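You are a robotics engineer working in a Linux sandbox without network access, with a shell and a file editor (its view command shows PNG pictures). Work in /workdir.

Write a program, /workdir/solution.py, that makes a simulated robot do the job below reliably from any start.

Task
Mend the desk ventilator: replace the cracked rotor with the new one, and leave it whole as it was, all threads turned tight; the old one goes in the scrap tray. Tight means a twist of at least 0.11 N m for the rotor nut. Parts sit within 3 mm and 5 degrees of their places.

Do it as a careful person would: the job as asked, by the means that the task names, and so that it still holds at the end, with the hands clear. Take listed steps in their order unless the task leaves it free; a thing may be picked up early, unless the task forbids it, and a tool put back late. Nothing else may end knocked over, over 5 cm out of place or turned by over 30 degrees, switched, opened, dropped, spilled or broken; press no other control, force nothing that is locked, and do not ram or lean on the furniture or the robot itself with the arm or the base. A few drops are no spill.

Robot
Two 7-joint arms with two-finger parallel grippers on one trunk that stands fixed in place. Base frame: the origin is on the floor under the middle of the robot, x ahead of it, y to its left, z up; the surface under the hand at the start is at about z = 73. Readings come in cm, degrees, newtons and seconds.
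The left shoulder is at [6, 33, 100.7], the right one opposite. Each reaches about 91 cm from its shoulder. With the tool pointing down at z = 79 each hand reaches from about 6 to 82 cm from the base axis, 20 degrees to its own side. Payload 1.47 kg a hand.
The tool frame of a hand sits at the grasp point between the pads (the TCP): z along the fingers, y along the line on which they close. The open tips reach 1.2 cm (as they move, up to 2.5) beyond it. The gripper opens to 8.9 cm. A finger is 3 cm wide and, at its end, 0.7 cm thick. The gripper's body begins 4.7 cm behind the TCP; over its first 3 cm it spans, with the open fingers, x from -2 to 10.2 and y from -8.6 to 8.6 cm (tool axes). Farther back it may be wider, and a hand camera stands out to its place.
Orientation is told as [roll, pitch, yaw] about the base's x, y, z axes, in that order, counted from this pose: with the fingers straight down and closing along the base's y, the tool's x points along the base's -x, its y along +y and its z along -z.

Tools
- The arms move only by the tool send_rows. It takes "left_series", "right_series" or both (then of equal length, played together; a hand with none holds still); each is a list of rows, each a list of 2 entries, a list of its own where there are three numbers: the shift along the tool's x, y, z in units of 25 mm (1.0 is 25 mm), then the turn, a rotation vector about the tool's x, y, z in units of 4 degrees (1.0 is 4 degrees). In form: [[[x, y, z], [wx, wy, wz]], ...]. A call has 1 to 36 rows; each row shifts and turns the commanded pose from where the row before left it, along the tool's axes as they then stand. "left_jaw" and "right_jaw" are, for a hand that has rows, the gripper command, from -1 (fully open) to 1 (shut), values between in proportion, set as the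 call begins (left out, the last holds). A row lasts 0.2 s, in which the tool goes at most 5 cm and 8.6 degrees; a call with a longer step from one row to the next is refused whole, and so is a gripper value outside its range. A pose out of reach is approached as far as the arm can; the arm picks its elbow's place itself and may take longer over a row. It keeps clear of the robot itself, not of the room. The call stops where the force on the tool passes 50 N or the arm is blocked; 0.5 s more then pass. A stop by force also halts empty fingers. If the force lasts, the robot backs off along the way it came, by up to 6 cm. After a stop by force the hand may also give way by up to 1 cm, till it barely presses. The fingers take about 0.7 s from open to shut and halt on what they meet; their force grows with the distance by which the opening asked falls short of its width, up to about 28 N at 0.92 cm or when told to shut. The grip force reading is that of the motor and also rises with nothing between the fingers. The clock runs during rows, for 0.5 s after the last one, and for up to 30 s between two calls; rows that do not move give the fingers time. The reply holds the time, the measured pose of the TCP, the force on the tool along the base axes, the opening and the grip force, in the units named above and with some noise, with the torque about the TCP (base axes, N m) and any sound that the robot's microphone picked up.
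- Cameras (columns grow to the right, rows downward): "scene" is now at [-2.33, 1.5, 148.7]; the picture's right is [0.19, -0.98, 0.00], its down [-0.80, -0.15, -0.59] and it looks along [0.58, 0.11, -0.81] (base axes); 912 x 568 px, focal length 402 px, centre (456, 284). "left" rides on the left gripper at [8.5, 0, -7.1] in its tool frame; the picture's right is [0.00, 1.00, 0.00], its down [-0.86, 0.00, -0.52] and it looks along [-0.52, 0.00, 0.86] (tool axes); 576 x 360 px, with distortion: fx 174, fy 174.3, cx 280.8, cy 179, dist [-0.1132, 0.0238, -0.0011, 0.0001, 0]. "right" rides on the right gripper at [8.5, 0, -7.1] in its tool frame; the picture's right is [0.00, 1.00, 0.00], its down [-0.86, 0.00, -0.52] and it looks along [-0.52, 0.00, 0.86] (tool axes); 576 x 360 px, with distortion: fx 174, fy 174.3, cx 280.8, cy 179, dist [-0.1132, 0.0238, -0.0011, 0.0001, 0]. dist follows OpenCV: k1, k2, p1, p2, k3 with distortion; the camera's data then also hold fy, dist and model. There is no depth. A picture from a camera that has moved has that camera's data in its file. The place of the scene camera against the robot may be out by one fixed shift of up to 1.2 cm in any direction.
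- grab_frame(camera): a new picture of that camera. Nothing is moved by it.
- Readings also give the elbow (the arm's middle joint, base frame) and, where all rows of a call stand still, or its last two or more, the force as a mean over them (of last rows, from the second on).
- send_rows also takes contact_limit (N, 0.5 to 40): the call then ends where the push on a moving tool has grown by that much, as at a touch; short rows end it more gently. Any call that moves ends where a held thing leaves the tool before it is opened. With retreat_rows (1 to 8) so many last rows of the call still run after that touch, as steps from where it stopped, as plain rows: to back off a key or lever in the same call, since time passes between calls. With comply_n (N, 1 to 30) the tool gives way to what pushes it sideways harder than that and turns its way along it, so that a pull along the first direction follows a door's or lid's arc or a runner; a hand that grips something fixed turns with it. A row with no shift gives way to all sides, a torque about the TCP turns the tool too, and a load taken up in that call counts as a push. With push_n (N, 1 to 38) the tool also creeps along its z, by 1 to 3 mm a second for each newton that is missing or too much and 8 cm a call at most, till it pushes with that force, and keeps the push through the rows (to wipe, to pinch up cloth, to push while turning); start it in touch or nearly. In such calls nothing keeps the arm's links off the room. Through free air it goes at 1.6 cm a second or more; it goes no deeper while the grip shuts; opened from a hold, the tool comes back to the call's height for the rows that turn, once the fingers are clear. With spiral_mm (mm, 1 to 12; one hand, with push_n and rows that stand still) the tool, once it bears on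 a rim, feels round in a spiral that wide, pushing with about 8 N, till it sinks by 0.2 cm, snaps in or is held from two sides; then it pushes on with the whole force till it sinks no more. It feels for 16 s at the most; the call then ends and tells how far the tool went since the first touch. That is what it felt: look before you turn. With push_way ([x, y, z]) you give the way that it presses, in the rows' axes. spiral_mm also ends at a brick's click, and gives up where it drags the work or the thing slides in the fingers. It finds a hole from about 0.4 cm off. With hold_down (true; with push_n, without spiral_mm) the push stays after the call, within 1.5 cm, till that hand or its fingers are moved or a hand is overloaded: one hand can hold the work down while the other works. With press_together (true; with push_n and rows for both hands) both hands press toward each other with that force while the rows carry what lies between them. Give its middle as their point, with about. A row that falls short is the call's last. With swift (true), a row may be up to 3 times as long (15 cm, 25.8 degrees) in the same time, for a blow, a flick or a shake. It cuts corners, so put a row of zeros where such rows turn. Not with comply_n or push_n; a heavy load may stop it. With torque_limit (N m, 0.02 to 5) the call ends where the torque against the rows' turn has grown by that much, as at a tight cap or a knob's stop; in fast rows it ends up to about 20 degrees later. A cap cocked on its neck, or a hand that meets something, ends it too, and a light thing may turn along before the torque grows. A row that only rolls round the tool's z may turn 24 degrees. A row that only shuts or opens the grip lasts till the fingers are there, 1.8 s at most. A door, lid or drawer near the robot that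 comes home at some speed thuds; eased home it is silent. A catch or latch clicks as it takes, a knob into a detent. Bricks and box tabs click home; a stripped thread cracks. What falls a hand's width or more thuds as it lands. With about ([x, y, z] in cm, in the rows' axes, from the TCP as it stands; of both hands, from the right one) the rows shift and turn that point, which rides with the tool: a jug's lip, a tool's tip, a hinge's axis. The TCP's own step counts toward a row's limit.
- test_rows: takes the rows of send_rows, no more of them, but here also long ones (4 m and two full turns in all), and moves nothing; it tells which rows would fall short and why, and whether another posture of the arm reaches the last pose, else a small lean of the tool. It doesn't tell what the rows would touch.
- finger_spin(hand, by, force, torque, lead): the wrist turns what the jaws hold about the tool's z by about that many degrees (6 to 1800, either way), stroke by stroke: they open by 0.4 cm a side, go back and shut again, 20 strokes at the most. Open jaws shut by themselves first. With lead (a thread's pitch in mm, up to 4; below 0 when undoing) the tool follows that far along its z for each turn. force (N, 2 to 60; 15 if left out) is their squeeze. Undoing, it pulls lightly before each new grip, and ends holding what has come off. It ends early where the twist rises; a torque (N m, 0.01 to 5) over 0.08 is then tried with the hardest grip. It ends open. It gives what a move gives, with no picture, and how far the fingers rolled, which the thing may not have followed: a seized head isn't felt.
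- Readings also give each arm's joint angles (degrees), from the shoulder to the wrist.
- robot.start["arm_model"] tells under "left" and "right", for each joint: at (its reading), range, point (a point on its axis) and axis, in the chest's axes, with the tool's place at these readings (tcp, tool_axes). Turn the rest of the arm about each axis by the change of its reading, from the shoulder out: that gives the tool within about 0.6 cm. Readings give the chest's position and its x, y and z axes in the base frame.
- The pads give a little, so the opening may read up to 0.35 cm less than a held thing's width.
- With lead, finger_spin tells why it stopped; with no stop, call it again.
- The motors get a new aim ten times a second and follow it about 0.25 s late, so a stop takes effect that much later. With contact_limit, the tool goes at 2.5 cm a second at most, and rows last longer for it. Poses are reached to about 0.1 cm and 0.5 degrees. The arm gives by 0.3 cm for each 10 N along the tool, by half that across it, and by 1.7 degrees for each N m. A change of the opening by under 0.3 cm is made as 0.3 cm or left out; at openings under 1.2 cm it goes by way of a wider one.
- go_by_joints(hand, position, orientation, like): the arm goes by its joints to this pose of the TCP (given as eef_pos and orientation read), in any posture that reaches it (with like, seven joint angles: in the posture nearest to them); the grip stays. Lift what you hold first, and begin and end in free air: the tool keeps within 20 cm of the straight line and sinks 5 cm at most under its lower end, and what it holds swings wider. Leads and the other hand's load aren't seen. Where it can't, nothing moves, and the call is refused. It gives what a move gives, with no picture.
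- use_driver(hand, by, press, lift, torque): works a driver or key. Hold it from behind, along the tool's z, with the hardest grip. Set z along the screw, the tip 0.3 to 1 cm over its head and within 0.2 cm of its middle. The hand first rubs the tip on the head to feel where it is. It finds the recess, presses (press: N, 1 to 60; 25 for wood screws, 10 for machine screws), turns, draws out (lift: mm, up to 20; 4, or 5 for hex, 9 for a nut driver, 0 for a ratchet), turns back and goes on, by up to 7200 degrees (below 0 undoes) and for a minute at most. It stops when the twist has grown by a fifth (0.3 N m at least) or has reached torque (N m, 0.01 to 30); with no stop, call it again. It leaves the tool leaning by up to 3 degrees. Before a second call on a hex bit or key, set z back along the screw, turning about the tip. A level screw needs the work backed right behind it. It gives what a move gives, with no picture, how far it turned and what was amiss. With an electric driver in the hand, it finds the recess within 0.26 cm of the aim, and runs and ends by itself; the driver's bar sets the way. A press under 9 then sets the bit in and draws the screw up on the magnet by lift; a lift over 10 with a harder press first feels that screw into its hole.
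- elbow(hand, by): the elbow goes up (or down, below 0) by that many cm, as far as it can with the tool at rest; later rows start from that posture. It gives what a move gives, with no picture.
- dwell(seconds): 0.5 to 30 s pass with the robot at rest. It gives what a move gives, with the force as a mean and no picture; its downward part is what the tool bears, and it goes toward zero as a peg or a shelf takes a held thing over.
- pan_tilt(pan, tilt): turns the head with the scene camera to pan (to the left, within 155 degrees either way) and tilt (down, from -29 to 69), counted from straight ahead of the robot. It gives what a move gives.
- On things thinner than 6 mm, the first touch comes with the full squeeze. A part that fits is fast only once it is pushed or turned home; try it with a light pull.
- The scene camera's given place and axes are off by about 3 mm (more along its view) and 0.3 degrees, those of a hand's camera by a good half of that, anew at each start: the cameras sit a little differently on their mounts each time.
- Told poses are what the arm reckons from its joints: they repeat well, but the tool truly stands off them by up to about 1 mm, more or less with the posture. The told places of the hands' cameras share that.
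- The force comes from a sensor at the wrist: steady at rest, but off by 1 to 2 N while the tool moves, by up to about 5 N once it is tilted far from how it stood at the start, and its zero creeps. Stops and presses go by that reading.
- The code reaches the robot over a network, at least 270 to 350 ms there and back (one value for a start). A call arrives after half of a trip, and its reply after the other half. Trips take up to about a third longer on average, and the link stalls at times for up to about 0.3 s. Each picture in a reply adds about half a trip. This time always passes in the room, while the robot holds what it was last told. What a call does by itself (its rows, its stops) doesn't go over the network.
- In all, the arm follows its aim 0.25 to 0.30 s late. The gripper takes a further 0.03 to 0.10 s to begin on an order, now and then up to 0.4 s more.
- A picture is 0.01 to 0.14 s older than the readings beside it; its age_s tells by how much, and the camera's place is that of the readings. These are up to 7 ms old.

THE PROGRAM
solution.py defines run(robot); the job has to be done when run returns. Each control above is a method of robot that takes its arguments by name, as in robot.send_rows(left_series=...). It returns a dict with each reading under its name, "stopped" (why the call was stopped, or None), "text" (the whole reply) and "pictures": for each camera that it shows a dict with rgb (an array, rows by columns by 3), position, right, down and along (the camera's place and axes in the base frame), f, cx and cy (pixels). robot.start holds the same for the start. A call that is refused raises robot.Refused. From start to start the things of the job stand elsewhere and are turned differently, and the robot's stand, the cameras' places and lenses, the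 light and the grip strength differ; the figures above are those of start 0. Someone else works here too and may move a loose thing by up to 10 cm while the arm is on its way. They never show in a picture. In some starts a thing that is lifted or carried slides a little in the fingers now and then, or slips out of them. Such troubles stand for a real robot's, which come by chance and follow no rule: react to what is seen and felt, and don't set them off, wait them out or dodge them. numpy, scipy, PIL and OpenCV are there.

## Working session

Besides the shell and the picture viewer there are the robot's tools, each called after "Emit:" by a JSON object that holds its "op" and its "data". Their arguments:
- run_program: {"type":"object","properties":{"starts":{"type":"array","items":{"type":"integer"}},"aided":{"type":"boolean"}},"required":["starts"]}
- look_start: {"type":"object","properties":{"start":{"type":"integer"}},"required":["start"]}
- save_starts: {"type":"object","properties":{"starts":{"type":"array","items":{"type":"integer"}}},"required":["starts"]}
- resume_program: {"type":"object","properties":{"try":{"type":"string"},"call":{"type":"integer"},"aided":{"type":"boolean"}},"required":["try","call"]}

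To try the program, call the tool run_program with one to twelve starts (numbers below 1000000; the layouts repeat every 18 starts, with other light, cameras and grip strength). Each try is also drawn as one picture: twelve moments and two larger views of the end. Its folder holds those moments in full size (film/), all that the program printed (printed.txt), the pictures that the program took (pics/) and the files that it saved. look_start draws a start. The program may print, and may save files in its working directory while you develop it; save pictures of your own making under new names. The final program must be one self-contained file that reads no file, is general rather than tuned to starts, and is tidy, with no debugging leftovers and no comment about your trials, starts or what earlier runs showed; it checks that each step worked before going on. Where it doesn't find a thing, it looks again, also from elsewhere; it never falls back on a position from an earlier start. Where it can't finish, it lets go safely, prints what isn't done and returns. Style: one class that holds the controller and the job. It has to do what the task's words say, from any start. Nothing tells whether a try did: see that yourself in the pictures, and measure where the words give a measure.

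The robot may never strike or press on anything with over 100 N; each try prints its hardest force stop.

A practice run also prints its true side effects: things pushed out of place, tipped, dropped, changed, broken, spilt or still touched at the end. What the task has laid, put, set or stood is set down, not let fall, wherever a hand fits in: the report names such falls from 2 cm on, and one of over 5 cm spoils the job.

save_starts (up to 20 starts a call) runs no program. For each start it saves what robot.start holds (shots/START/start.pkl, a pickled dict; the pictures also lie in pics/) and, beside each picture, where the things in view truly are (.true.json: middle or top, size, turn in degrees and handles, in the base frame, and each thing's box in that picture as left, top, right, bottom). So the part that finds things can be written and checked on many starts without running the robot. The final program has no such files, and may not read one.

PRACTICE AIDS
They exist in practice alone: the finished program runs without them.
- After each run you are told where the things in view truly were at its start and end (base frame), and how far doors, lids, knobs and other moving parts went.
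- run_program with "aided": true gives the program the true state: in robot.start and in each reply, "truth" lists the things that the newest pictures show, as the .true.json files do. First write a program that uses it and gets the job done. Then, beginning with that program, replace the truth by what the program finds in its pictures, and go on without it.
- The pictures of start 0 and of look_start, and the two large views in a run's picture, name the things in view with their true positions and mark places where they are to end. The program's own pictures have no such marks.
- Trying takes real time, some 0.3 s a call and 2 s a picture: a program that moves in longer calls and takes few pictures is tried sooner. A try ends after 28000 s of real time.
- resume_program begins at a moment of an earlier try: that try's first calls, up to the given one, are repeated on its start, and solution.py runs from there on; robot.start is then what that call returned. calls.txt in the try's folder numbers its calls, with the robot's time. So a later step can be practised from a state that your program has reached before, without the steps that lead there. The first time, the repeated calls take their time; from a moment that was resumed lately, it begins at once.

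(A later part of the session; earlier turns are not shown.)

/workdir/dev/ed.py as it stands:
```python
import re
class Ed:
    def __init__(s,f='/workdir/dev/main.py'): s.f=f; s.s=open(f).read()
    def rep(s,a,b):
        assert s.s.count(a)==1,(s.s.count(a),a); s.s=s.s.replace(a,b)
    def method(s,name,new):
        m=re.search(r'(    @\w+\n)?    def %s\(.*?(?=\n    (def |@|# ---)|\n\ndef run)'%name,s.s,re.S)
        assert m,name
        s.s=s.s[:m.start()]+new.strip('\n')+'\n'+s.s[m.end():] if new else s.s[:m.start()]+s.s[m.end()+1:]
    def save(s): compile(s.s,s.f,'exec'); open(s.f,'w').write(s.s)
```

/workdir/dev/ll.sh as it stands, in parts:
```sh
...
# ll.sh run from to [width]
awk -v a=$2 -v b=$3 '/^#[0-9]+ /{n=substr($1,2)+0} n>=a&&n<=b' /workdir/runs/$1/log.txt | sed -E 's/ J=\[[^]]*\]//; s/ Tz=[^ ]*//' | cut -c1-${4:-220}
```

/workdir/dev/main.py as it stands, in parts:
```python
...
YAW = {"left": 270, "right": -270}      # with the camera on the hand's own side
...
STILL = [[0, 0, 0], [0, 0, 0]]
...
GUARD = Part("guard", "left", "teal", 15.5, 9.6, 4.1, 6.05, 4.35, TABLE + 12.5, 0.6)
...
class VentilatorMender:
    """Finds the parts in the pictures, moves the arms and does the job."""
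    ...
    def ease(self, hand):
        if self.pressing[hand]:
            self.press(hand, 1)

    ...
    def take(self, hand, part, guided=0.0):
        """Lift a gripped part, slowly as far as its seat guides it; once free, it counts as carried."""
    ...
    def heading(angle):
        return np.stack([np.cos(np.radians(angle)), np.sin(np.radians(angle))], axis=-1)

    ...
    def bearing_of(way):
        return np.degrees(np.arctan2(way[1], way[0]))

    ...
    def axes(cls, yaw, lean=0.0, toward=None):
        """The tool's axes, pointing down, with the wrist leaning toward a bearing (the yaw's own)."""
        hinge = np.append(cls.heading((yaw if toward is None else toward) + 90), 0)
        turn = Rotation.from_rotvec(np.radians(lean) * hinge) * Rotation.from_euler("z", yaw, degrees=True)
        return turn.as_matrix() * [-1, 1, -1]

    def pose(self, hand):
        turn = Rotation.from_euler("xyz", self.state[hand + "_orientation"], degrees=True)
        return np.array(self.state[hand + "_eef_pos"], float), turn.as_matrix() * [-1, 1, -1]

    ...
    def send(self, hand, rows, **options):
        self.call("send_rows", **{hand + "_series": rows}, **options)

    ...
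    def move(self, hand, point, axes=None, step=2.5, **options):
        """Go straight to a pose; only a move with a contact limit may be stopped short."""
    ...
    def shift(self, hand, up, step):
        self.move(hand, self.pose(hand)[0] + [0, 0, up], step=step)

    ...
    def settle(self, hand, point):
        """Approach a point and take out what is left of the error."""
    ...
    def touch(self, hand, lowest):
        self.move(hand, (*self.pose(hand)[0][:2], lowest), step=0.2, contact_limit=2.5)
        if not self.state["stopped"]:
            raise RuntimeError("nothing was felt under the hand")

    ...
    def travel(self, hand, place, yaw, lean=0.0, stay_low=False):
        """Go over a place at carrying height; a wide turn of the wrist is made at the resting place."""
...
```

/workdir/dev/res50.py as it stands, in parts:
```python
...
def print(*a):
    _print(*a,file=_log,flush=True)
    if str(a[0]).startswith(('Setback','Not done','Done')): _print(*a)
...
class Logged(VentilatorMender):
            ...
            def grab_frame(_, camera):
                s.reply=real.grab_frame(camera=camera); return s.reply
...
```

Emit:
{"op": "run_program", "data": {"starts": [92,93,94,95,96,97,98,99,100,101,102,103]}}

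```text
start 92: the program ran to its end; ended at 1098 s after 332 calls; force stops 0; side effects: none; picture: runs/081_start92/film.png
truly, at the start (base frame, cm): new rotor middle [48.3, 21.4, 74.4], turned 82.0 degrees; front guard middle [59.0, -2.0, 87.9], turned -90.0 degrees; rotor nut middle [59.0, -2.0, 86.0], turned -90.0 degrees; guard clip middle [59.0, 8.8, 87.2], turned -90.0 degrees; guard clip middle [59.0, -12.8, 87.2], turned -90.0 degrees; cracked rotor middle [59.0, -2.6, 83.6], turned -90.0 degrees; scrap top [71.6, 23.5, 73.4], turned -79.0 degrees; desk ventilator middle [59.0, -2.0, 80.1], turned -90.0 degrees; herring can middle [53.7, -26.3, 77.8], turned -56.0 degrees; tomato paste can middle [62.0, -26.3, 77.8], turned -100.0 degrees; tomato paste can middle [53.7, -34.6, 77.8], turned -73.0 degrees; scrap tray middle [71.6, 23.5, 74.4], turned -79.0 degrees
truly, at the end (base frame, cm): new rotor middle [59.0, -1.3, 83.6], turned 82.0 degrees; front guard middle [58.9, -1.9, 87.9], turned -91.0 degrees; rotor nut middle [58.9, -2.0, 86.1], turned -85.0 degrees; guard clip middle [59.0, 8.8, 87.2], turned -90.0 degrees; guard clip middle [58.8, -12.8, 87.2], turned -90.0 degrees; cracked rotor middle [71.7, 22.9, 74.8], turned -66.0 degrees; scrap top [71.6, 23.5, 73.4], turned -79.0 degrees; tomato paste can middle [53.7, -34.6, 77.8], turned -73.0 degrees; herring can middle [53.7, -26.3, 77.8], turned -56.0 degrees; tomato paste can middle [62.0, -34.6, 77.8], turned -88.0 degrees; divider middle [64.0, -42.7, 78.2], turned -90.0 degrees; divider middle [64.0, -45.5, 78.2], turned -90.0 degrees; divider middle [64.0, -48.3, 78.2], turned -90.0 degrees; tomato paste can middle [62.0, -26.3, 77.8], turned -100.0 degrees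; divider block middle [64.0, -45.5, 74.2], turned 0.0 degrees; card tray middle [62.0, -30.5, 74.7], turned -90.0 degrees
Done.

start 93: the program ran to its end; ended at 1159 s after 352 calls; force stops 0; side effects: none; picture: runs/081_start93/film.png
truly, at the start (base frame, cm): new rotor middle [52.4, 27.3, 74.4], turned 64.0 degrees; front guard middle [59.0, -2.0, 87.9], turned -90.0 degrees; rotor nut middle [59.0, -2.0, 86.0], turned -90.0 degrees; guard clip middle [59.0, 8.8, 87.2], turned -90.0 degrees; guard clip middle [59.0, -12.8, 87.2], turned -90.0 degrees; cracked rotor middle [59.0, -2.6, 83.6], turned -90.0 degrees; scrap top [79.3, 20.8, 73.4], turned -90.0 degrees; herring can middle [53.7, -26.3, 77.8], turned -56.0 degrees; desk ventilator middle [59.0, -2.0, 80.1], turned -90.0 degrees
truly, at the end (base frame, cm): new rotor middle [58.2, -1.3, 83.6], turned 125.0 degrees; front guard middle [58.4, -1.8, 87.9], turned -86.0 degrees; rotor nut middle [58.5, -1.8, 86.1], turned -85.0 degrees; guard clip middle [58.1, 9.0, 87.2], turned -91.0 degrees; guard clip middle [58.8, -12.6, 87.2], turned -89.0 degrees; cracked rotor middle [79.3, 20.2, 74.8], turned -65.0 degrees; scrap top [79.3, 20.8, 73.4], turned -90.0 degrees; tomato paste can middle [53.7, -34.6, 77.8], turned -73.0 degrees; herring can middle [53.7, -26.3, 77.8], turned -56.0 degrees; tomato paste can middle [62.0, -34.6, 77.8], turned -88.0 degrees; divider middle [64.0, -42.7, 78.2], turned -90.0 degrees; divider middle [64.0, -45.5, 78.2], turned -90.0 degrees; divider middle [64.0, -48.3, 78.2], turned -90.0 degrees; tomato paste can middle [62.0, -26.3, 77.8], turned -100.0 degrees; divider block middle [64.0, -45.5, 74.2], turned 0.0 degrees; card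 tray middle [62.0, -30.5, 74.7], turned -90.0 degrees
Done.

start 94: the program ran to its end; ended at 1324 s after 414 calls; force stops 1, the hardest at 50 N; side effects: none; picture: runs/081_start94/film.png
truly, at the start (base frame, cm): new rotor middle [49.2, 34.8, 74.4], turned -109.0 degrees; front guard middle [59.0, 3.0, 87.9], turned -90.0 degrees; rotor nut middle [59.0, 3.0, 86.0], turned -90.0 degrees; guard clip middle [59.0, 13.8, 87.2], turned -90.0 degrees; guard clip middle [59.0, -7.8, 87.2], turned -90.0 degrees; cracked rotor middle [59.0, 2.4, 83.6], turned -90.0 degrees; scrap top [75.1, 29.4, 73.4], turned -77.0 degrees; herring can middle [53.7, -21.4, 77.8], turned -56.0 degrees; tomato paste can middle [53.7, -29.7, 77.8], turned -73.0 degrees; tomato paste can middle [62.0, -21.3, 77.8], turned -100.0 degrees; desk ventilator middle [59.0, 3.0, 80.1], turned -90.0 degrees; tomato paste can middle [62.0, -29.7, 77.8], turned -88.0 degrees; card tray middle [62.0, -25.5, 74.7], turned -90.0 degrees; herring can middle [70.3, -21.3, 77.8], turned -140.0 degrees; herring can middle [70.3, -29.6, 77.8], turned -139.0 degrees; divider middle [64.0, -37.7, 78.2], turned -90.0 degrees
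truly, at the end (base frame, cm): new rotor middle [58.8, 1.9, 83.6], turned -57.0 degrees; front guard middle [58.5, 2.4, 87.9], turned -83.0 degrees; rotor nut middle [58.5, 2.4, 86.0], turned -89.0 degrees; guard clip middle [60.0, 13.1, 87.2], turned -90.0 degrees; guard clip middle [57.0, -8.3, 87.2], turned -90.0 degrees; cracked rotor middle [75.4, 29.0, 74.8], turned -64.0 degrees; scrap top [75.1, 29.4, 73.4], turned -77.0 degrees; tomato paste can middle [53.7, -29.7, 77.8], turned -73.0 degrees; divider middle [64.0, -43.3, 78.2], turned -90.0 degrees; divider middle [64.0, -40.5, 78.2], turned -90.0 degrees; divider middle [64.0, -37.7, 78.2], turned -90.0 degrees; tomato paste can middle [62.0, -29.7, 77.8], turned -88.0 degrees; herring can middle [53.7, -21.4, 77.8], turned -56.0 degrees; divider block middle [64.0, -40.5, 74.2], turned 0.0 degrees; desk ventilator middle [58.5, 2.4, 80.1], turned -98.0 degrees; tomato paste can middle [62.0, -21.3, 77.8], turned -100.0 degrees
Setback in 'fit the guard': the guard does not go onto its seat
Setback in 'fit the guard': the guard does not go onto its seat
Done.

start 95: the program ran to its end; ended at 1113 s after 345 calls; force stops 0; side effects: none; picture: runs/081_start95/film.png
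truly, at the start (base frame, cm): new rotor middle [45.0, 24.9, 74.4], turned 135.0 degrees; front guard middle [59.0, -2.0, 87.9], turned -90.0 degrees; rotor nut middle [59.0, -2.0, 86.0], turned -90.0 degrees; guard clip middle [59.0, 8.8, 87.2], turned -90.0 degrees; guard clip middle [59.0, -12.8, 87.2], turned -90.0 degrees; cracked rotor middle [59.0, -2.6, 83.6], turned -90.0 degrees; scrap top [70.4, 24.4, 73.4], turned -96.0 degrees; herring can middle [53.7, -26.3, 77.8], turned -56.0 degrees; desk ventilator middle [59.0, -2.0, 80.1], turned -90.0 degrees; tomato paste can middle [53.7, -34.6, 77.8], turned -73.0 degrees; tomato paste can middle [62.0, -26.3, 77.8], turned -100.0 degrees
truly, at the end (base frame, cm): new rotor middle [58.5, -2.0, 83.6], turned 180.0 degrees; front guard middle [59.0, -1.9, 87.9], turned -96.0 degrees; rotor nut middle [59.1, -1.9, 86.1], turned -56.0 degrees; guard clip middle [59.1, 8.9, 87.2], turned -90.0 degrees; guard clip middle [59.0, -12.7, 87.2], turned -90.0 degrees; cracked rotor middle [70.7, 23.8, 74.8], turned -65.0 degrees; scrap top [70.4, 24.4, 73.4], turned -96.0 degrees; tomato paste can middle [53.7, -34.6, 77.8], turned -73.0 degrees; herring can middle [53.7, -26.3, 77.8], turned -56.0 degrees; tomato paste can middle [62.0, -34.6, 77.8], turned -88.0 degrees; divider middle [64.0, -42.7, 78.2], turned -90.0 degrees; divider middle [64.0, -45.5, 78.2], turned -90.0 degrees; divider middle [64.0, -48.3, 78.2], turned -90.0 degrees; tomato paste can middle [62.0, -26.3, 77.8], turned -100.0 degrees; divider block middle [64.0, -45.5, 74.2], turned 0.0 degrees; card tray middle [62.0, -30.5, 74.7], turned -90.0 degrees
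Done.

start 96: the program ran to its end; ended at 1090 s after 336 calls; force stops 0; side effects: none; picture: runs/081_start96/film.png
truly, at the start (base frame, cm): new rotor middle [42.9, 29.5, 74.4], turned 46.0 degrees; front guard middle [64.0, 3.0, 87.9], turned -90.0 degrees; rotor nut middle [64.0, 3.0, 86.0], turned -90.0 degrees; guard clip middle [64.0, 13.8, 87.2], turned -90.0 degrees; guard clip middle [64.0, -7.8, 87.2], turned -90.0 degrees; cracked rotor middle [64.0, 2.4, 83.6], turned -90.0 degrees; scrap top [75.8, 31.8, 73.4], turned -89.0 degrees; herring can middle [58.7, -21.3, 77.8], turned -56.0 degrees; desk ventilator middle [64.0, 3.0, 80.1], turned -90.0 degrees; tomato paste can middle [58.7, -29.6, 77.8], turned -73.0 degrees; tomato paste can middle [67.0, -21.3, 77.8], turned -100.0 degrees; tomato paste can middle [67.0, -29.6, 77.8], turned -88.0 degrees; card tray middle [67.0, -25.5, 74.7], turned -90.0 degrees; herring can middle [75.3, -21.3, 77.8], turned -140.0 degrees
truly, at the end (base frame, cm): new rotor middle [63.9, 3.7, 83.6], turned 91.0 degrees; front guard middle [63.9, 3.2, 87.9], turned -90.0 degrees; rotor nut middle [64.0, 3.1, 86.0], turned -118.0 degrees; guard clip middle [64.0, 13.9, 87.2], turned -90.0 degrees; guard clip middle [64.0, -7.7, 87.2], turned -90.0 degrees; cracked rotor middle [75.8, 31.1, 74.8], turned -64.0 degrees; scrap top [75.8, 31.8, 73.4], turned -89.0 degrees; tomato paste can middle [58.7, -29.6, 77.8], turned -73.0 degrees; herring can middle [58.7, -21.3, 77.8], turned -56.0 degrees; divider middle [69.0, -43.3, 78.2], turned -90.0 degrees; divider middle [69.0, -40.5, 78.2], turned -90.0 degrees; tomato paste can middle [67.0, -29.6, 77.8], turned -88.0 degrees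; divider middle [69.0, -37.7, 78.2], turned -90.0 degrees; desk ventilator middle [64.0, 3.1, 80.1], turned -90.0 degrees; divider block middle [69.0, -40.5, 74.2], turned 0.0 degrees; tomato paste can middle [67.0, -21.3, 77.8], turned -100.0 degrees
Done.

start 97: the program ran to its end; ended at 1077 s after 333 calls; force stops 0; side effects: none; picture: runs/081_start97/film.png
truly, at the start (base frame, cm): new rotor middle [41.8, 26.5, 74.4], turned 166.0 degrees; front guard middle [64.0, 8.0, 87.9], turned -90.0 degrees; rotor nut middle [64.0, 8.0, 86.0], turned -90.0 degrees; guard clip middle [64.0, 18.8, 87.2], turned -90.0 degrees; guard clip middle [64.0, -2.8, 87.2], turned -90.0 degrees; cracked rotor middle [64.0, 7.4, 83.6], turned -90.0 degrees; scrap top [79.7, 33.5, 73.4], turned -100.0 degrees; herring can middle [58.7, -16.3, 77.8], turned -56.0 degrees; desk ventilator middle [64.0, 8.0, 80.1], turned -90.0 degrees; tomato paste can middle [58.7, -24.6, 77.8], turned -73.0 degrees; tomato paste can middle [67.0, -16.3, 77.8], turned -100.0 degrees
truly, at the end (base frame, cm): new rotor middle [63.4, 8.2, 83.6], turned 166.0 degrees; front guard middle [64.0, 8.2, 87.9], turned -90.0 degrees; rotor nut middle [64.0, 8.1, 86.0], turned -91.0 degrees; guard clip middle [64.1, 18.9, 87.2], turned -60.0 degrees; guard clip middle [64.0, -2.7, 87.2], turned -91.0 degrees; cracked rotor middle [80.1, 32.9, 74.8], turned -67.0 degrees; scrap top [79.7, 33.5, 73.4], turned -100.0 degrees; tomato paste can middle [58.7, -24.6, 77.8], turned -73.0 degrees; desk ventilator middle [64.0, 8.1, 80.1], turned -90.0 degrees; divider middle [69.0, -38.3, 78.2], turned -90.0 degrees; divider middle [69.0, -35.5, 78.2], turned -90.0 degrees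; divider middle [69.0, -32.7, 78.2], turned -90.0 degrees; tomato paste can middle [67.0, -24.6, 77.8], turned -88.0 degrees; divider block middle [69.0, -35.5, 74.2], turned 0.0 degrees; herring can middle [58.7, -16.3, 77.8], turned -56.0 degrees; tomato paste can middle [67.0, -16.3, 77.8], turned -100.0 degrees
Done.

start 98: the program ran to its end; ended at 1149 s after 367 calls; force stops 0; side effects: none; picture: runs/081_start98/film.png
truly, at the start (base frame, cm): new rotor middle [40.2, 23.8, 74.4], turned 19.0 degrees; front guard middle [59.0, -2.0, 87.9], turned -90.0 degrees; rotor nut middle [59.0, -2.0, 86.0], turned -90.0 degrees; guard clip middle [59.0, 8.8, 87.2], turned -90.0 degrees; guard clip middle [59.0, -12.8, 87.2], turned -90.0 degrees; cracked rotor middle [59.0, -2.6, 83.6], turned -90.0 degrees; scrap top [68.9, 28.2, 73.4], turned -96.0 degrees; tomato paste can middle [53.7, -34.6, 77.8], turned -73.0 degrees; divider middle [64.0, -48.3, 78.2], turned -90.0 degrees; divider middle [64.0, -45.5, 78.2], turned -90.0 degrees; divider middle [64.0, -42.7, 78.2], turned -90.0 degrees; divider block middle [64.0, -45.5, 74.2], turned 0.0 degrees; tomato paste can middle [62.0, -34.6, 77.8], turned -88.0 degrees
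truly, at the end (base frame, cm): new rotor middle [58.9, -1.5, 83.6], turned 76.0 degrees; front guard middle [58.6, -2.0, 87.9], turned -91.0 degrees; rotor nut middle [58.7, -2.1, 86.1], turned -117.0 degrees; guard clip middle [59.2, 8.7, 87.2], turned -90.0 degrees; guard clip middle [58.2, -12.9, 87.2], turned -90.0 degrees; cracked rotor middle [69.3, 27.6, 74.8], turned -61.0 degrees; scrap top [68.9, 28.2, 73.4], turned -96.0 degrees; tomato paste can middle [53.7, -34.6, 77.8], turned -73.0 degrees; herring can middle [53.7, -26.3, 77.8], turned -56.0 degrees; tomato paste can middle [62.0, -34.6, 77.8], turned -88.0 degrees; divider middle [64.0, -42.7, 78.2], turned -90.0 degrees; divider middle [64.0, -45.5, 78.2], turned -90.0 degrees; divider middle [64.0, -48.3, 78.2], turned -90.0 degrees; tomato paste can middle [62.0, -26.3, 77.8], turned -100.0 degrees; divider block middle [64.0, -45.5, 74.2], turned 0.0 degrees; card tray middle [62.0, -30.5, 74.7], turned -90.0 degrees
Done.

start 99: the program ran to its end; ended at 1105 s after 337 calls; force stops 0; side effects: none; picture: runs/081_start99/film.png
truly, at the start (base frame, cm): new rotor middle [56.9, 29.4, 74.4], turned -8.0 degrees; front guard middle [59.0, -2.0, 87.9], turned -90.0 degrees; rotor nut middle [59.0, -2.0, 86.0], turned -90.0 degrees; guard clip middle [59.0, 8.8, 87.2], turned -90.0 degrees; guard clip middle [59.0, -12.8, 87.2], turned -90.0 degrees; cracked rotor middle [59.0, -2.6, 83.6], turned -90.0 degrees; scrap top [78.1, 23.6, 73.4], turned -88.0 degrees; desk ventilator middle [59.0, -2.0, 80.1], turned -90.0 degrees; herring can middle [53.7, -26.4, 77.8], turned -56.0 degrees
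truly, at the end (base frame, cm): new rotor middle [59.5, -1.5, 83.6], turned 51.0 degrees; front guard middle [59.1, -2.0, 87.9], turned -90.0 degrees; rotor nut middle [59.0, -2.0, 86.1], turned -81.0 degrees; guard clip middle [59.0, 8.8, 87.2], turned -90.0 degrees; guard clip middle [59.0, -12.8, 87.2], turned -90.0 degrees; cracked rotor middle [78.3, 23.0, 74.8], turned -64.0 degrees; scrap top [78.1, 23.6, 73.4], turned -88.0 degrees; tomato paste can middle [53.7, -34.7, 77.8], turned -73.0 degrees; herring can middle [53.7, -26.4, 77.8], turned -56.0 degrees; tomato paste can middle [62.0, -34.7, 77.8], turned -88.0 degrees; divider middle [64.0, -42.7, 78.2], turned -90.0 degrees; divider middle [64.0, -45.5, 78.2], turned -90.0 degrees; divider middle [64.0, -48.3, 78.2], turned -90.0 degrees; tomato paste can middle [62.0, -26.3, 77.8], turned -100.0 degrees; divider block middle [64.0, -45.5, 74.2], turned 0.0 degrees; card tray middle [62.0, -30.5, 74.7], turned -90.0 degrees
Done.

start 100: the program ran to its end; ended at 1060 s after 335 calls; force stops 0; side effects: none; picture: runs/081_start100/film.png
truly, at the start (base frame, cm): new rotor middle [43.1, 22.6, 74.4], turned -81.0 degrees; front guard middle [59.0, -2.0, 87.9], turned -90.0 degrees; rotor nut middle [59.0, -2.0, 86.0], turned -90.0 degrees; guard clip middle [59.0, 8.8, 87.2], turned -90.0 degrees; guard clip middle [59.0, -12.8, 87.2], turned -90.0 degrees; cracked rotor middle [59.0, -2.6, 83.6], turned -90.0 degrees; scrap top [73.5, 25.2, 73.4], turned -104.0 degrees; herring can middle [53.7, -26.3, 77.8], turned -56.0 degrees; desk ventilator middle [59.0, -2.0, 80.1], turned -90.0 degrees; tomato paste can middle [53.7, -34.6, 77.8], turned -73.0 degrees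; tomato paste can middle [62.0, -26.3, 77.8], turned -100.0 degrees
truly, at the end (base frame, cm): new rotor middle [58.9, -2.6, 83.6], turned -81.0 degrees; front guard middle [58.8, -1.9, 87.9], turned -91.0 degrees; rotor nut middle [58.8, -1.9, 86.0], turned -75.0 degrees; guard clip middle [58.9, 8.9, 87.2], turned -91.0 degrees; guard clip middle [58.7, -12.7, 87.2], turned -90.0 degrees; cracked rotor middle [73.8, 24.6, 74.8], turned -64.0 degrees; scrap top [73.5, 25.2, 73.4], turned -104.0 degrees; tomato paste can middle [53.7, -34.6, 77.8], turned -73.0 degrees; herring can middle [53.7, -26.3, 77.8], turned -56.0 degrees; tomato paste can middle [62.0, -34.6, 77.8], turned -88.0 degrees; divider middle [64.0, -42.7, 78.2], turned -90.0 degrees; divider middle [64.0, -45.5, 78.2], turned -90.0 degrees; divider middle [64.0, -48.3, 78.2], turned -90.0 degrees; tomato paste can middle [62.0, -26.3, 77.8], turned -100.0 degrees; divider block middle [64.0, -45.5, 74.2], turned 0.0 degrees; card tray middle [62.0, -30.5, 74.7], turned -90.0 degrees
Done.

start 101: the program ran to its end; ended at 1579 s after 556 calls; force stops 0; side effects: none; picture: runs/081_start101/film.png
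truly, at the start (base frame, cm): new rotor middle [48.0, 29.6, 74.4], turned 60.0 degrees; front guard middle [59.0, -2.0, 87.9], turned -90.0 degrees; rotor nut middle [59.0, -2.0, 86.0], turned -90.0 degrees; guard clip middle [59.0, 8.8, 87.2], turned -90.0 degrees; guard clip middle [59.0, -12.8, 87.2], turned -90.0 degrees; cracked rotor middle [59.0, -2.6, 83.6], turned -90.0 degrees; scrap top [74.7, 25.0, 73.4], turned -105.0 degrees; desk ventilator middle [59.0, -2.0, 80.1], turned -90.0 degrees; herring can middle [53.7, -26.4, 77.8], turned -56.0 degrees; tomato paste can middle [62.0, -26.3, 77.8], turned -100.0 degrees; tomato paste can middle [53.7, -34.7, 77.8], turned -73.0 degrees; tomato paste can middle [62.0, -34.7, 77.8], turned -88.0 degrees; herring can middle [70.3, -26.3, 77.8], turned -140.0 degrees; card tray middle [62.0, -30.5, 74.7], turned -90.0 degrees; herring can middle [70.3, -34.6, 77.8], turned -139.0 degrees
truly, at the end (base frame, cm): new rotor middle [59.3, -2.0, 83.6], turned -4.0 degrees; front guard middle [58.6, -1.9, 87.9], turned -98.0 degrees; rotor nut middle [58.7, -2.0, 86.1], turned -89.0 degrees; guard clip middle [59.6, 8.8, 87.2], turned 71.0 degrees; guard clip middle [57.7, -12.7, 87.2], turned -90.0 degrees; cracked rotor middle [74.9, 24.5, 74.8], turned -63.0 degrees; scrap top [74.7, 25.0, 73.4], turned -105.0 degrees; tomato paste can middle [53.7, -34.7, 77.8], turned -73.0 degrees; herring can middle [53.7, -26.4, 77.8], turned -56.0 degrees; tomato paste can middle [62.0, -34.7, 77.8], turned -88.0 degrees; divider middle [64.0, -42.7, 78.2], turned -90.0 degrees; divider middle [64.0, -45.5, 78.2], turned -90.0 degrees; divider middle [64.0, -48.3, 78.2], turned -90.0 degrees; tomato paste can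 middle [62.0, -26.3, 77.8], turned -100.0 degrees; divider block middle [64.0, -45.5, 74.2], turned 0.0 degrees; card tray middle [62.0, -30.5, 74.7], turned -90.0 degrees
Setback in 'fit the new rotor': the new rotor is not in the fingers
Setback in 'fit the guard': the guard does not go onto its seat
Setback in 'fit the left clip': the left clip is not in the fingers
Done.

start 102: the program ran to its end; ended at 1562 s after 546 calls; force stops 0; side effects: none; picture: runs/081_start102/film.png
truly, at the start (base frame, cm): new rotor middle [42.3, 27.2, 74.4], turned 111.0 degrees; front guard middle [59.0, -2.0, 87.9], turned -90.0 degrees; rotor nut middle [59.0, -2.0, 86.0], turned -90.0 degrees; guard clip middle [59.0, 8.8, 87.2], turned -90.0 degrees; guard clip middle [59.0, -12.8, 87.2], turned -90.0 degrees; cracked rotor middle [59.0, -2.6, 83.6], turned -90.0 degrees; scrap top [80.4, 21.9, 73.4], turned -92.0 degrees; herring can middle [53.7, -26.3, 77.8], turned -56.0 degrees; desk ventilator middle [59.0, -2.0, 80.1], turned -90.0 degrees; tomato paste can middle [53.7, -34.6, 77.8], turned -73.0 degrees; tomato paste can middle [62.0, -26.3, 77.8], turned -100.0 degrees; tomato paste can middle [62.0, -34.6, 77.8], turned -88.0 degrees
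truly, at the end (base frame, cm): new rotor middle [58.3, -1.7, 83.6], turned 164.0 degrees; front guard middle [58.8, -1.8, 87.9], turned -90.0 degrees; rotor nut middle [58.9, -1.8, 86.0], turned -71.0 degrees; guard clip middle [59.2, 9.0, 87.2], turned -90.0 degrees; guard clip middle [58.7, -12.6, 87.2], turned -90.0 degrees; cracked rotor middle [80.6, 21.3, 74.8], turned -65.0 degrees; scrap top [80.4, 21.9, 73.4], turned -92.0 degrees; tomato paste can middle [53.7, -34.6, 77.8], turned -73.0 degrees; herring can middle [53.7, -26.3, 77.8], turned -56.0 degrees; tomato paste can middle [62.0, -34.6, 77.8], turned -88.0 degrees; divider middle [64.0, -42.7, 78.2], turned -90.0 degrees; divider middle [64.0, -45.5, 78.2], turned -90.0 degrees; divider middle [64.0, -48.3, 78.2], turned -90.0 degrees; tomato paste can middle [62.0, -26.3, 77.8], turned -100.0 degrees; divider block middle [64.0, -45.5, 74.2], turned 0.0 degrees; card tray middle [62.0, -30.5, 74.7], turned -90.0 degrees
Setback in 'unscrew the nut': the nut is not in the fingers
Setback in 'fit the new rotor': the new rotor is not in the fingers
Done.

start 103: the program ran to its end; ended at 1087 s after 333 calls; force stops 0; side effects: none; picture: runs/081_start103/film.png
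truly, at the start (base frame, cm): new rotor middle [57.9, 25.9, 74.4], turned -1.0 degrees; front guard middle [59.0, 3.0, 87.9], turned -90.0 degrees; rotor nut middle [59.0, 3.0, 86.0], turned -90.0 degrees; guard clip middle [59.0, 13.8, 87.2], turned -90.0 degrees; guard clip middle [59.0, -7.8, 87.2], turned -90.0 degrees; cracked rotor middle [59.0, 2.4, 83.6], turned -90.0 degrees; scrap top [76.5, 28.3, 73.4], turned -87.0 degrees; herring can middle [53.7, -21.3, 77.8], turned -56.0 degrees; desk ventilator middle [59.0, 3.0, 80.1], turned -90.0 degrees; tomato paste can middle [53.7, -29.6, 77.8], turned -73.0 degrees; tomato paste can middle [62.0, -21.3, 77.8], turned -100.0 degrees; tomato paste can middle [62.0, -29.6, 77.8], turned -88.0 degrees; card tray middle [62.0, -25.5, 74.7], turned -90.0 degrees
truly, at the end (base frame, cm): new rotor middle [59.6, 3.0, 83.6], turned -6.0 degrees; front guard middle [59.0, 3.1, 87.9], turned -91.0 degrees; rotor nut middle [58.9, 3.1, 86.1], turned -86.0 degrees; guard clip middle [59.1, 13.9, 87.2], turned -90.0 degrees; guard clip middle [58.8, -7.7, 87.2], turned -91.0 degrees; cracked rotor middle [77.0, 27.7, 74.8], turned -65.0 degrees; scrap top [76.5, 28.3, 73.4], turned -87.0 degrees; tomato paste can middle [53.7, -29.6, 77.8], turned -73.0 degrees; divider middle [64.0, -43.3, 78.2], turned -90.0 degrees; divider middle [64.0, -40.5, 78.2], turned -90.0 degrees; divider middle [64.0, -37.7, 78.2], turned -90.0 degrees; tomato paste can middle [62.0, -29.6, 77.8], turned -88.0 degrees; herring can middle [53.7, -21.3, 77.8], turned -56.0 degrees; desk ventilator middle [58.9, 3.1, 80.1], turned -91.0 degrees; divider block middle [64.0, -40.5, 74.2], turned 0.0 degrees; tomato paste can middle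 [62.0, -21.3, 77.8], turned -100.0 degrees
Done.
```

```bash
cd /workdir; grep -n "fit_guard" runs/077_start88/log.txt | sed -E 's/ J=\[[^]]*\]//; s/ Tz=[^ ]*//' | cut -c1-200 | tail -20; python3 - <<'E'
import re,glob,numpy as np,collections
cnt=collections.Counter(); Z=collections.defaultdict(list)
for f in sorted(glob.glob('runs/0[4-7]*/log.txt')):
    L=[l for l in open(f) if l.startswith('#')]
    seen=set()
    for i,l in enumerate(L):
        m=re.match(r'#(\d+) \S+ (\S*?)(fit_\w+)>insert>touch ([lr]) .*?p=(\[[^]]*\])',l)
        if m and (m[3],m[4]) not in seen and i+1<len(L):
            seen.add((m[3],m[4])); sp='spiral' in L[i+1]; cnt[m[3],m[4],sp]+=1; Z[m[3],m[4]].append(eval(m[5])[2])
for k in sorted(cnt): print(k,cnt[k])
for k in Z: print(k,sorted(collections.Counter(np.round(Z[k],1).tolist()).items()))
E
```

```text
266:#250 PIC 36 left fit_guard>pick_up>make_ready>find_loose>find_loose>examine>look_down>look_from
267:#251 875.1 fit_guard>pick_up>make_ready>find_loose>find_loose>examine>inspect>sight>measure>travel l  p=[34.41,-13.96,95.12] o=[0.0,-0.2,-119.9] F=[0.2,-0.6,0.1] gap=5.96 E=23 
268:#252 879.8 fit_guard>pick_up>make_ready>find_loose>find_loose>examine>inspect>sight>measure>approach l  p=[34.45,-13.98,85.55] o=[-0.1,-0.1,-119.9] F=[0.5,-0.7,0.4] gap=5.96 E=21 
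269:#253 PIC 37 left fit_guard>pick_up>make_ready>find_loose>find_loose>examine>inspect>sight>measure
271:#254 883.0 fit_guard>pick_up>grip>settle>approach l  p=[34.36,-13.97,81.59] o=[-0.1,-0.1,-119.9] F=[0.5,-1.0,0.2] gap=5.96 E=20 
272:#255 884.1 fit_guard>pick_up>grip>settle l  p=[34.35,-14.09,81.6] o=[0.0,-0.1,-119.9] F=[0.7,-0.6,0.3] gap=5.96 E=20 
273:#256 885.1 fit_guard>pick_up>grip>settle l  p=[34.5,-14.09,81.57] o=[0.0,-0.1,-119.9] F=[0.4,-0.2,0.0] gap=5.96 E=20 
274:#257 887.2 fit_guard>pick_up>grip l  p=[34.44,-14.04,79.03] o=[-0.1,-0.1,-119.9] F=[0.3,-0.3,0.1] gap=5.96 E=19 
275:#258 889.0 fit_guard>pick_up>grip>jaw l  p=[34.45,-14.04,79.08] o=[-0.1,-0.1,-120.3] F=[0.4,-0.4,0.0] gap=4.12 E=19 
276:#259 891.5 fit_guard>pick_up>take>rise>shift l  p=[34.44,-14.08,94.94] o=[-0.1,-0.1,-120.3] F=[0.5,-1.0,-0.8] gap=4.12 E=23 inhand [0.11,0.02,3.64] tilt 0 
277:#260 894.5 fit_guard>insert>travel l  p=[58.59,-1.92,95.14] o=[0.2,0.2,-89.9] F=[0.2,-0.8,-0.4] gap=4.12 E=22 inhand [0.11,-0.0,3.64] tilt 0 
278:#261 896.2 fit_guard>insert>settle>approach l  p=[58.57,-1.88,93.32] o=[0.1,0.3,-89.8] F=[0.3,-0.6,-0.8] gap=4.12 E=23 inhand [0.06,0.02,3.62] tilt 0 
279:#262 897.2 fit_guard>insert>settle l  p=[58.71,-1.83,93.3] o=[0.2,0.2,-89.8] F=[0.5,-0.6,-0.4] gap=4.12 E=23 inhand [0.12,-0.02,3.6] tilt 0 
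280:#263 898.3 fit_guard>insert>settle l  p=[58.6,-1.97,93.41] o=[0.2,0.2,-89.8] F=[-0.1,-0.4,-0.3] gap=4.12 E=23 inhand [0.06,-0.01,3.61] tilt 0 
281:#264 901.6 fit_guard>insert>touch l  p=[58.68,-1.98,91.55] o=[0.0,0.0,-89.8] F=[0.4,-1.0,0.1] gap=4.12 E=23 inhand [0.08,0.02,3.65] tilt 0 ['TOUCH']
282:#265 902.8 fit_guard>release>jaw l  p=[58.68,-1.98,91.55] o=[-0.1,0.0,-89.8] F=[0.3,-0.6,-0.1] gap=5.72 E=23 
283:#266 904.3 fit_guard>release>back_off l  p=[58.63,-1.94,94.58] o=[-0.1,0.0,-89.8] F=[0.6,-0.4,0.1] gap=5.72 E=23 
284:#267 PIC 38 left fit_guard>survey>measure
286:#268 907.3 fit_guard>sight>measure>approach l  p=[58.65,-2.06,98.2] o=[0.0,0.0,-90.3] F=[0.3,-0.3,0.0] gap=5.72 E=23 
287:#269 PIC 39 left fit_guard>sight>measure
('fit_clip', 'l', False) 42
('fit_clip', 'l', True) 11
('fit_clip', 'r', False) 39
('fit_clip', 'r', True) 11
('fit_guard', 'l', False) 38
('fit_guard', 'l', True) 15
('fit_new_rotor', 'l', False) 34
('fit_new_rotor', 'l', True) 26
('fit_nut', 'l', False) 40
('fit_nut', 'l', True) 11
('fit_new_rotor', 'l') [(86.4, 25), (86.5, 6), (87.4, 1), (87.7, 1), (88.2, 1), (88.3, 1), (88.8, 1), (88.9, 1), (89.1, 1), (89.2, 3), (89.3, 7), (89.4, 1), (89.5, 1), (89.6, 2), (89.7, 3), (89.8, 2), (89.9, 1), (90.1, 1), (90.2, 1)]
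('fit_clip', 'l') [(89.3, 2), (89.4, 24), (89.5, 8), (89.7, 2), (89.8, 3), (89.9, 2), (90.1, 1), (90.2, 1), (90.3, 2), (90.4, 6), (90.5, 2)]
('fit_nut', 'l') [(88.2, 1), (88.4, 2), (88.5, 7), (88.6, 30), (88.8, 3), (88.9, 2), (89.0, 5), (89.5, 1)]
('fit_guard', 'l') [(91.5, 14), (91.6, 22), (91.7, 1), (91.8, 1), (91.9, 5), (92.0, 2), (92.1, 4), (92.3, 1), (92.5, 1), (92.8, 2)]
('fit_clip', 'r') [(89.3, 1), (89.4, 22), (89.5, 7), (89.6, 2), (89.7, 2), (89.8, 2), (89.9, 1), (90.1, 2), (90.2, 1), (90.3, 2), (90.4, 4), (90.5, 4)]
```

```bash
cd /workdir; cat dev/main.py - > solution.py <<'E'

def run(robot):
    s=VentilatorMender(robot); h='left'
    s.aim[h]=s.axes(270)
    def true(n):
        r=robot.grab_frame(camera='left')
        return {t['name']:(t.get('centre'),t.get('tilt')) for t in r['truth'] if t['name'] in n}
    print(true(('rotor nut','front guard','desk ventilator')))
    c=np.array([58.66,-1.92])
    for r,b in [(0,0)]+[(r,b) for r in (0.15,0.3) for b in (0,90,180,270)]+[(0.5,45),(0.5,225),(0.9,135),(0.9,315)]:
        p=c+r*s.heading(b)
        s.move(h,(*p,92.9),s.aim[h],step=0.5); s.settle(h,(*p,92.9))
        s.send(h,[STILL]*3); f0=np.array(s.state['left_force']); t0=np.array(s.state['left_wrist_torque'])
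        s.touch(h,90.5)
        def show(): return f"d={(s.pose(h)[0]-[*c,91.55]).round(2).tolist()} F={(s.state['left_force']-f0).round(1).tolist()} T={(s.state['left_wrist_torque']-t0).round(2).tolist()}"
        a=show()
        s.send(h,[STILL]*8,push_n=3)
        T=s.state['left_wrist_torque']-t0
        print(r,b,a,'|',show(),'side',round(s.bearing_of([-T[1],T[0]])%360))
        s.shift(h,1.0,0.3)
    print(true(('rotor nut','front guard','desk ventilator')))
E
```

```text
(no output)
```

Emit:
{"op": "resume_program", "data": {"try": "077_start88", "call": 263, "aided": true}}

```text
start 88: the program ran to its end; ended at 1026 s after 77 calls; force stops 0; side effects: cf guard is still touched; picture: runs/082_start88/film.png
truly, at the start (base frame, cm): new rotor middle [38.7, 17.6, 74.4], turned 100.0 degrees; front guard middle [59.0, -2.0, 87.9], turned -90.0 degrees; rotor nut middle [59.0, -2.0, 86.0], turned -90.0 degrees; guard clip middle [59.0, 8.8, 87.2], turned -90.0 degrees; guard clip middle [59.0, -12.8, 87.2], turned -90.0 degrees; cracked rotor middle [59.0, -2.6, 83.6], turned -90.0 degrees; scrap top [74.3, 26.2, 73.4], turned -124.0 degrees; herring can middle [53.7, -26.3, 77.8], turned -56.0 degrees; desk ventilator middle [59.0, -2.0, 80.1], turned -90.0 degrees; tomato paste can middle [53.7, -34.6, 77.8], turned -73.0 degrees; tomato paste can middle [62.0, -26.3, 77.8], turned -100.0 degrees
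truly, at the end (base frame, cm): new rotor middle [58.5, -1.3, 83.6], turned 101.0 degrees; front guard middle [59.3, -2.4, 89.4], turned -93.0 degrees; rotor nut middle [58.7, -1.9, 86.0], turned -59.0 degrees; guard clip middle [38.0, 3.6, 74.0], turned -120.0 degrees; guard clip middle [40.6, -27.0, 74.0], turned -89.0 degrees; cracked rotor middle [74.8, 25.6, 74.8], turned -62.0 degrees; scrap top [74.3, 26.2, 73.4], turned -124.0 degrees; desk ventilator middle [58.7, -1.9, 80.1], turned -90.0 degrees; tomato paste can middle [62.0, -26.3, 77.8], turned -100.0 degrees; herring can middle [53.7, -26.3, 77.8], turned -56.0 degrees; tomato paste can middle [53.7, -34.6, 77.8], turned -73.0 degrees; herring can middle [70.3, -26.3, 77.8], turned -140.0 degrees; leaflet middle [85.5, -16.8, 86.3], turned -90.0 degrees; tomato paste can middle [62.0, -34.6, 77.8], turned -88.0 degrees; divider middle [64.0, -42.7, 78.2], turned -90.0 degrees; divider middle [64.0, -45.5, 78.2], turned -90.0 degrees
{'front guard': ([58.6, -1.9, 89.8], 0), 'rotor nut': ([58.7, -1.9, 86.0], 0), 'desk ventilator': ([58.7, -1.9, 80.1], 0)}
0 0 d=[-0.02, -0.02, 0.05] F=[-0.4, 0.2, 0.2] T=[-0.03, -0.18, 0.0] | d=[-0.07, 0.02, 0.04] F=[-1.0, 0.6, 2.5] T=[-0.03, -0.08, -0.01] side 339
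0.15 0 d=[0.22, 0.01, 0.62] F=[-0.1, 0.2, 1.1] T=[-0.03, -0.05, 0.01] | d=[0.2, 0.01, 0.58] F=[-1.2, 0.7, 3.3] T=[-0.01, -0.17, 0.01] side 357
0.15 90 d=[0.01, 0.1, 0.51] F=[0.8, -0.9, -0.1] T=[-0.02, 0.02, 0.02] | d=[0.02, 0.05, 0.41] F=[1.6, -2.0, 2.3] T=[0.01, 0.16, 0.0] side 176
0.15 180 d=[-0.19, -0.01, 0.64] F=[-0.2, -0.1, 2.3] T=[-0.01, 0.09, -0.01] | d=[-0.18, 0.01, 0.61] F=[0.9, 0.2, 3.7] T=[-0.06, 0.2, 0.01] side 197
0.15 270 d=[0.0, -0.19, 0.04] F=[-0.4, -0.1, 2.1] T=[0.09, 0.21, -0.02] | d=[0.0, -0.18, 0.0] F=[0.1, 0.2, 3.2] T=[0.03, -0.03, -0.02] side 45
0.3 0 d=[0.29, -0.07, 0.57] F=[0.0, -0.2, 0.6] T=[0.01, -0.03, 0.01] | d=[0.33, -0.06, 0.57] F=[-0.1, -0.3, 2.6] T=[0.03, -0.13, 0.04] side 13
0.3 90 d=[-0.03, 0.29, 0.47] F=[-0.3, 0.0, -0.2] T=[-0.03, -0.01, 0.0] | d=[-0.01, 0.25, 0.44] F=[-0.7, 0.1, 3.0] T=[0.03, 0.06, 0.04] side 153
0.3 180 d=[-0.24, -0.02, 0.64] F=[-0.5, 0.1, 1.3] T=[-0.04, -0.02, 0.0] | d=[-0.24, 0.05, 0.57] F=[0.3, 0.7, 3.7] T=[-0.04, 0.2, -0.01] side 191
0.3 270 d=[0.1, -0.31, 0.6] F=[0.0, 0.8, 0.0] T=[-0.13, -0.05, 0.01] | d=[0.07, -0.32, 0.54] F=[-1.5, 2.0, 2.8] T=[-0.19, -0.21, 0.09] side 318
0.5 45 d=[0.42, 0.33, 0.57] F=[0.3, 0.4, 0.8] T=[-0.09, -0.02, 0.01] | d=[0.41, 0.35, 0.57] F=[-0.6, 0.6, 3.2] T=[-0.05, -0.05, -0.02] side 315
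0.5 225 d=[-0.34, -0.37, 0.57] F=[0.4, -0.4, 0.4] T=[-0.04, 0.02, 0.01] | d=[-0.31, -0.37, 0.56] F=[0.6, -0.2, 2.9] T=[0.02, 0.16, 0.0] side 173
0.9 135 d=[-0.66, 0.65, 0.59] F=[-0.2, -0.1, 0.7] T=[0.04, 0.02, -0.02] | d=[-0.65, 0.64, 0.59] F=[-0.8, 0.4, 3.2] T=[0.05, 0.05, 0.01] side 135
0.9 315 d=[0.68, -0.59, 0.79] F=[0.0, 0.3, 1.1] T=[-0.04, 0.0, 0.0] | d=[0.63, -0.61, 0.79] F=[0.3, 0.6, 3.3] T=[-0.03, 0.01, 0.03] side 252
{'front guard': ([59.3, -2.4, 89.4], 0), 'rotor nut': ([58.7, -1.9, 86.0], 0), 'desk ventilator': ([58.7, -1.9, 80.1], 0)}
```

```bash
cd /workdir; cp dev/main_v10.py solution.py
```

```text
(no output)
```

```bash
cd /workdir; for s in 94 101; do echo "== $s"; awk '{d=$2-p; p=$2; L[NR]=sprintf("%s:%.1f:%s",$1,d,substr($4,1,4)); if($4=="finger_spin") last=NR} END{for(i=last+18;i<last+75;i++) printf "%s ",L[i]; print ""}' runs/081_start$s/calls.txt | fold -w 200; done
cd dev; python3 - <<'E'
from ed import Ed
e=Ed()
e.method('insert','''
    def insert(self, part, place, entered, spiral=0):
        """Lower a held part onto its seat and feel for the way in until its foot is below `entered`.

        It is rubbed round in a spiral of so many mm, or else lifted and lowered again, ever farther aside.
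        """
        hand = part.hand
        self.travel(hand, place, YAW[hand])
        for feel in range(3 if spiral else 25):
            if spiral and feel:
                self.pressing[hand] = True
                self.send(hand, [STILL] * 5, push_n=5, spiral_mm=spiral)
                self.ease(hand)
            else:
                aside = 0.07 * np.sqrt(feel) * self.heading(GOLDEN_ANGLE * feel)
                self.settle(hand, (*(place + aside), part.seat + part.lead + part.grip + 1.2))
                self.touch(hand, part.seat + part.grip - 1.0)
            if self.pose(hand)[0][2] - part.grip < entered:
                self.held[hand] = None
                return
        self.take(hand, part, guided=0.8)
        raise RuntimeError(f"the {part.name} does not go onto its seat")
''')
e.rep("GUARD.seat + 0.3, spiral=3)","GUARD.seat + 0.3)")
e.rep("TRIES = 8\n","GOLDEN_ANGLE = 137.5\nTRIES = 8\n")
e.save()
E
```

```text
== 94
238:2.0:send 239:2.0:send 240:1.9:send 241:1.9:send 242:4.0:send 243:1.6:send 244:1.5:send 245:1.6:send 246:2.8:go_b 247:3.8:send 248:2.2:send 249:2.2:send 250:0.4:grab 251:0.7:grab 252:3.6:send 253:0
.4:grab 254:1.7:send 255:4.8:send 256:0.4:grab 257:3.0:send 258:1.2:send 259:1.1:send 260:2.2:send 261:2.0:send 262:2.6:send 263:3.1:send 264:1.7:send 265:2.7:send 266:17.6:send 267:3.9:send 268:2.3:s
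end 269:4.0:send 270:1.7:send 271:1.4:send 272:0.3:grab 273:3.5:send 274:1.7:send 275:3.5:send 276:3.1:send 277:1.3:send 278:1.6:send 279:2.3:send 280:3.7:send 281:3.7:send 282:2.3:send 283:0.4:grab 2
84:0.6:grab 285:3.8:send 286:0.3:grab 287:2.5:send 288:4.7:send 289:0.4:grab 290:1.5:send 291:2.8:send 292:1.9:send 293:2.1:send 294:2.6:send 
== 101
253:3.8:send 254:1.3:send 255:1.6:send 256:1.5:send 257:2.8:go_b 258:4.0:send 259:1.2:send 260:2.1:send 261:0.3:grab 262:0.7:grab 263:3.6:send 264:0.4:grab 265:1.6:send 266:4.6:send 267:0.3:grab 268:3
.1:send 269:1.2:send 270:1.8:send 271:1.8:send 272:1.5:send 273:2.4:send 274:3.1:send 275:1.6:send 276:2.6:send 277:13.5:send 278:3.9:send 279:17.4:send 280:3.9:send 281:1.6:send 282:1.2:send 283:0.4:
grab 284:3.3:send 285:1.8:send 286:3.2:send 287:2.8:send 288:1.3:send 289:1.4:send 290:2.3:send 291:3.8:send 292:3.2:send 293:1.1:send 294:2.0:send 295:0.4:grab 296:0.6:grab 297:3.6:send 298:0.3:grab 
299:1.9:send 300:4.8:send 301:0.3:grab 302:3.0:send 303:1.9:send 304:1.7:send 305:2.5:send 306:3.1:send 307:1.7:send 308:1.0:send 309:1.1:send 
```

```bash
cd /workdir; cat > dev/tap.py <<'E'

class Tap(VentilatorMender):
    def touch(s,hand,lowest):
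        super().touch(hand,lowest); s.taps.append(round(s.pose(hand)[0][2]-91.55,1).item())
def run(robot):
    s=Tap(robot); h='left'
    s.aim[h]=s.axes(270); s.yaw[h]=270
    def true():
        r=robot.grab_frame(camera='left')
        return {t['name']:(t.get('centre'),t.get('tilt'),t['yaw']) for t in r['truth'] if t['name'] in ('rotor nut','front guard')}
    t=true(); print(s.pose(h)[0],t)
    c=s.pose(h)[0][:2]; s.centre=c.copy(); s.bearing=90
    best=c+np.subtract(t['rotor nut'][0],t['front guard'][0])[:2]
    for p in [c]+[best+r*s.heading(b) for r,b in ((0.15,10),(0.15,130),(0.15,250),(0.25,70),(0.25,190),(0.25,310),(0.33,100),(0.33,280))]:
        s.taps=[]; s.held[h]=GUARD
        try: s.insert(GUARD,p,GUARD.seat+0.3); r='in'
        except RuntimeError as e: r=str(e)
        print((p-best).round(2),r,len(s.taps),s.taps,(s.pose(h)[0][:2]-best).round(2),true())
        if 'fingers' in r: break
        s.shift(h,1.5,0.3)
E
cat dev/main.py dev/tap.py > solution.py
```

```text
(no output)
```

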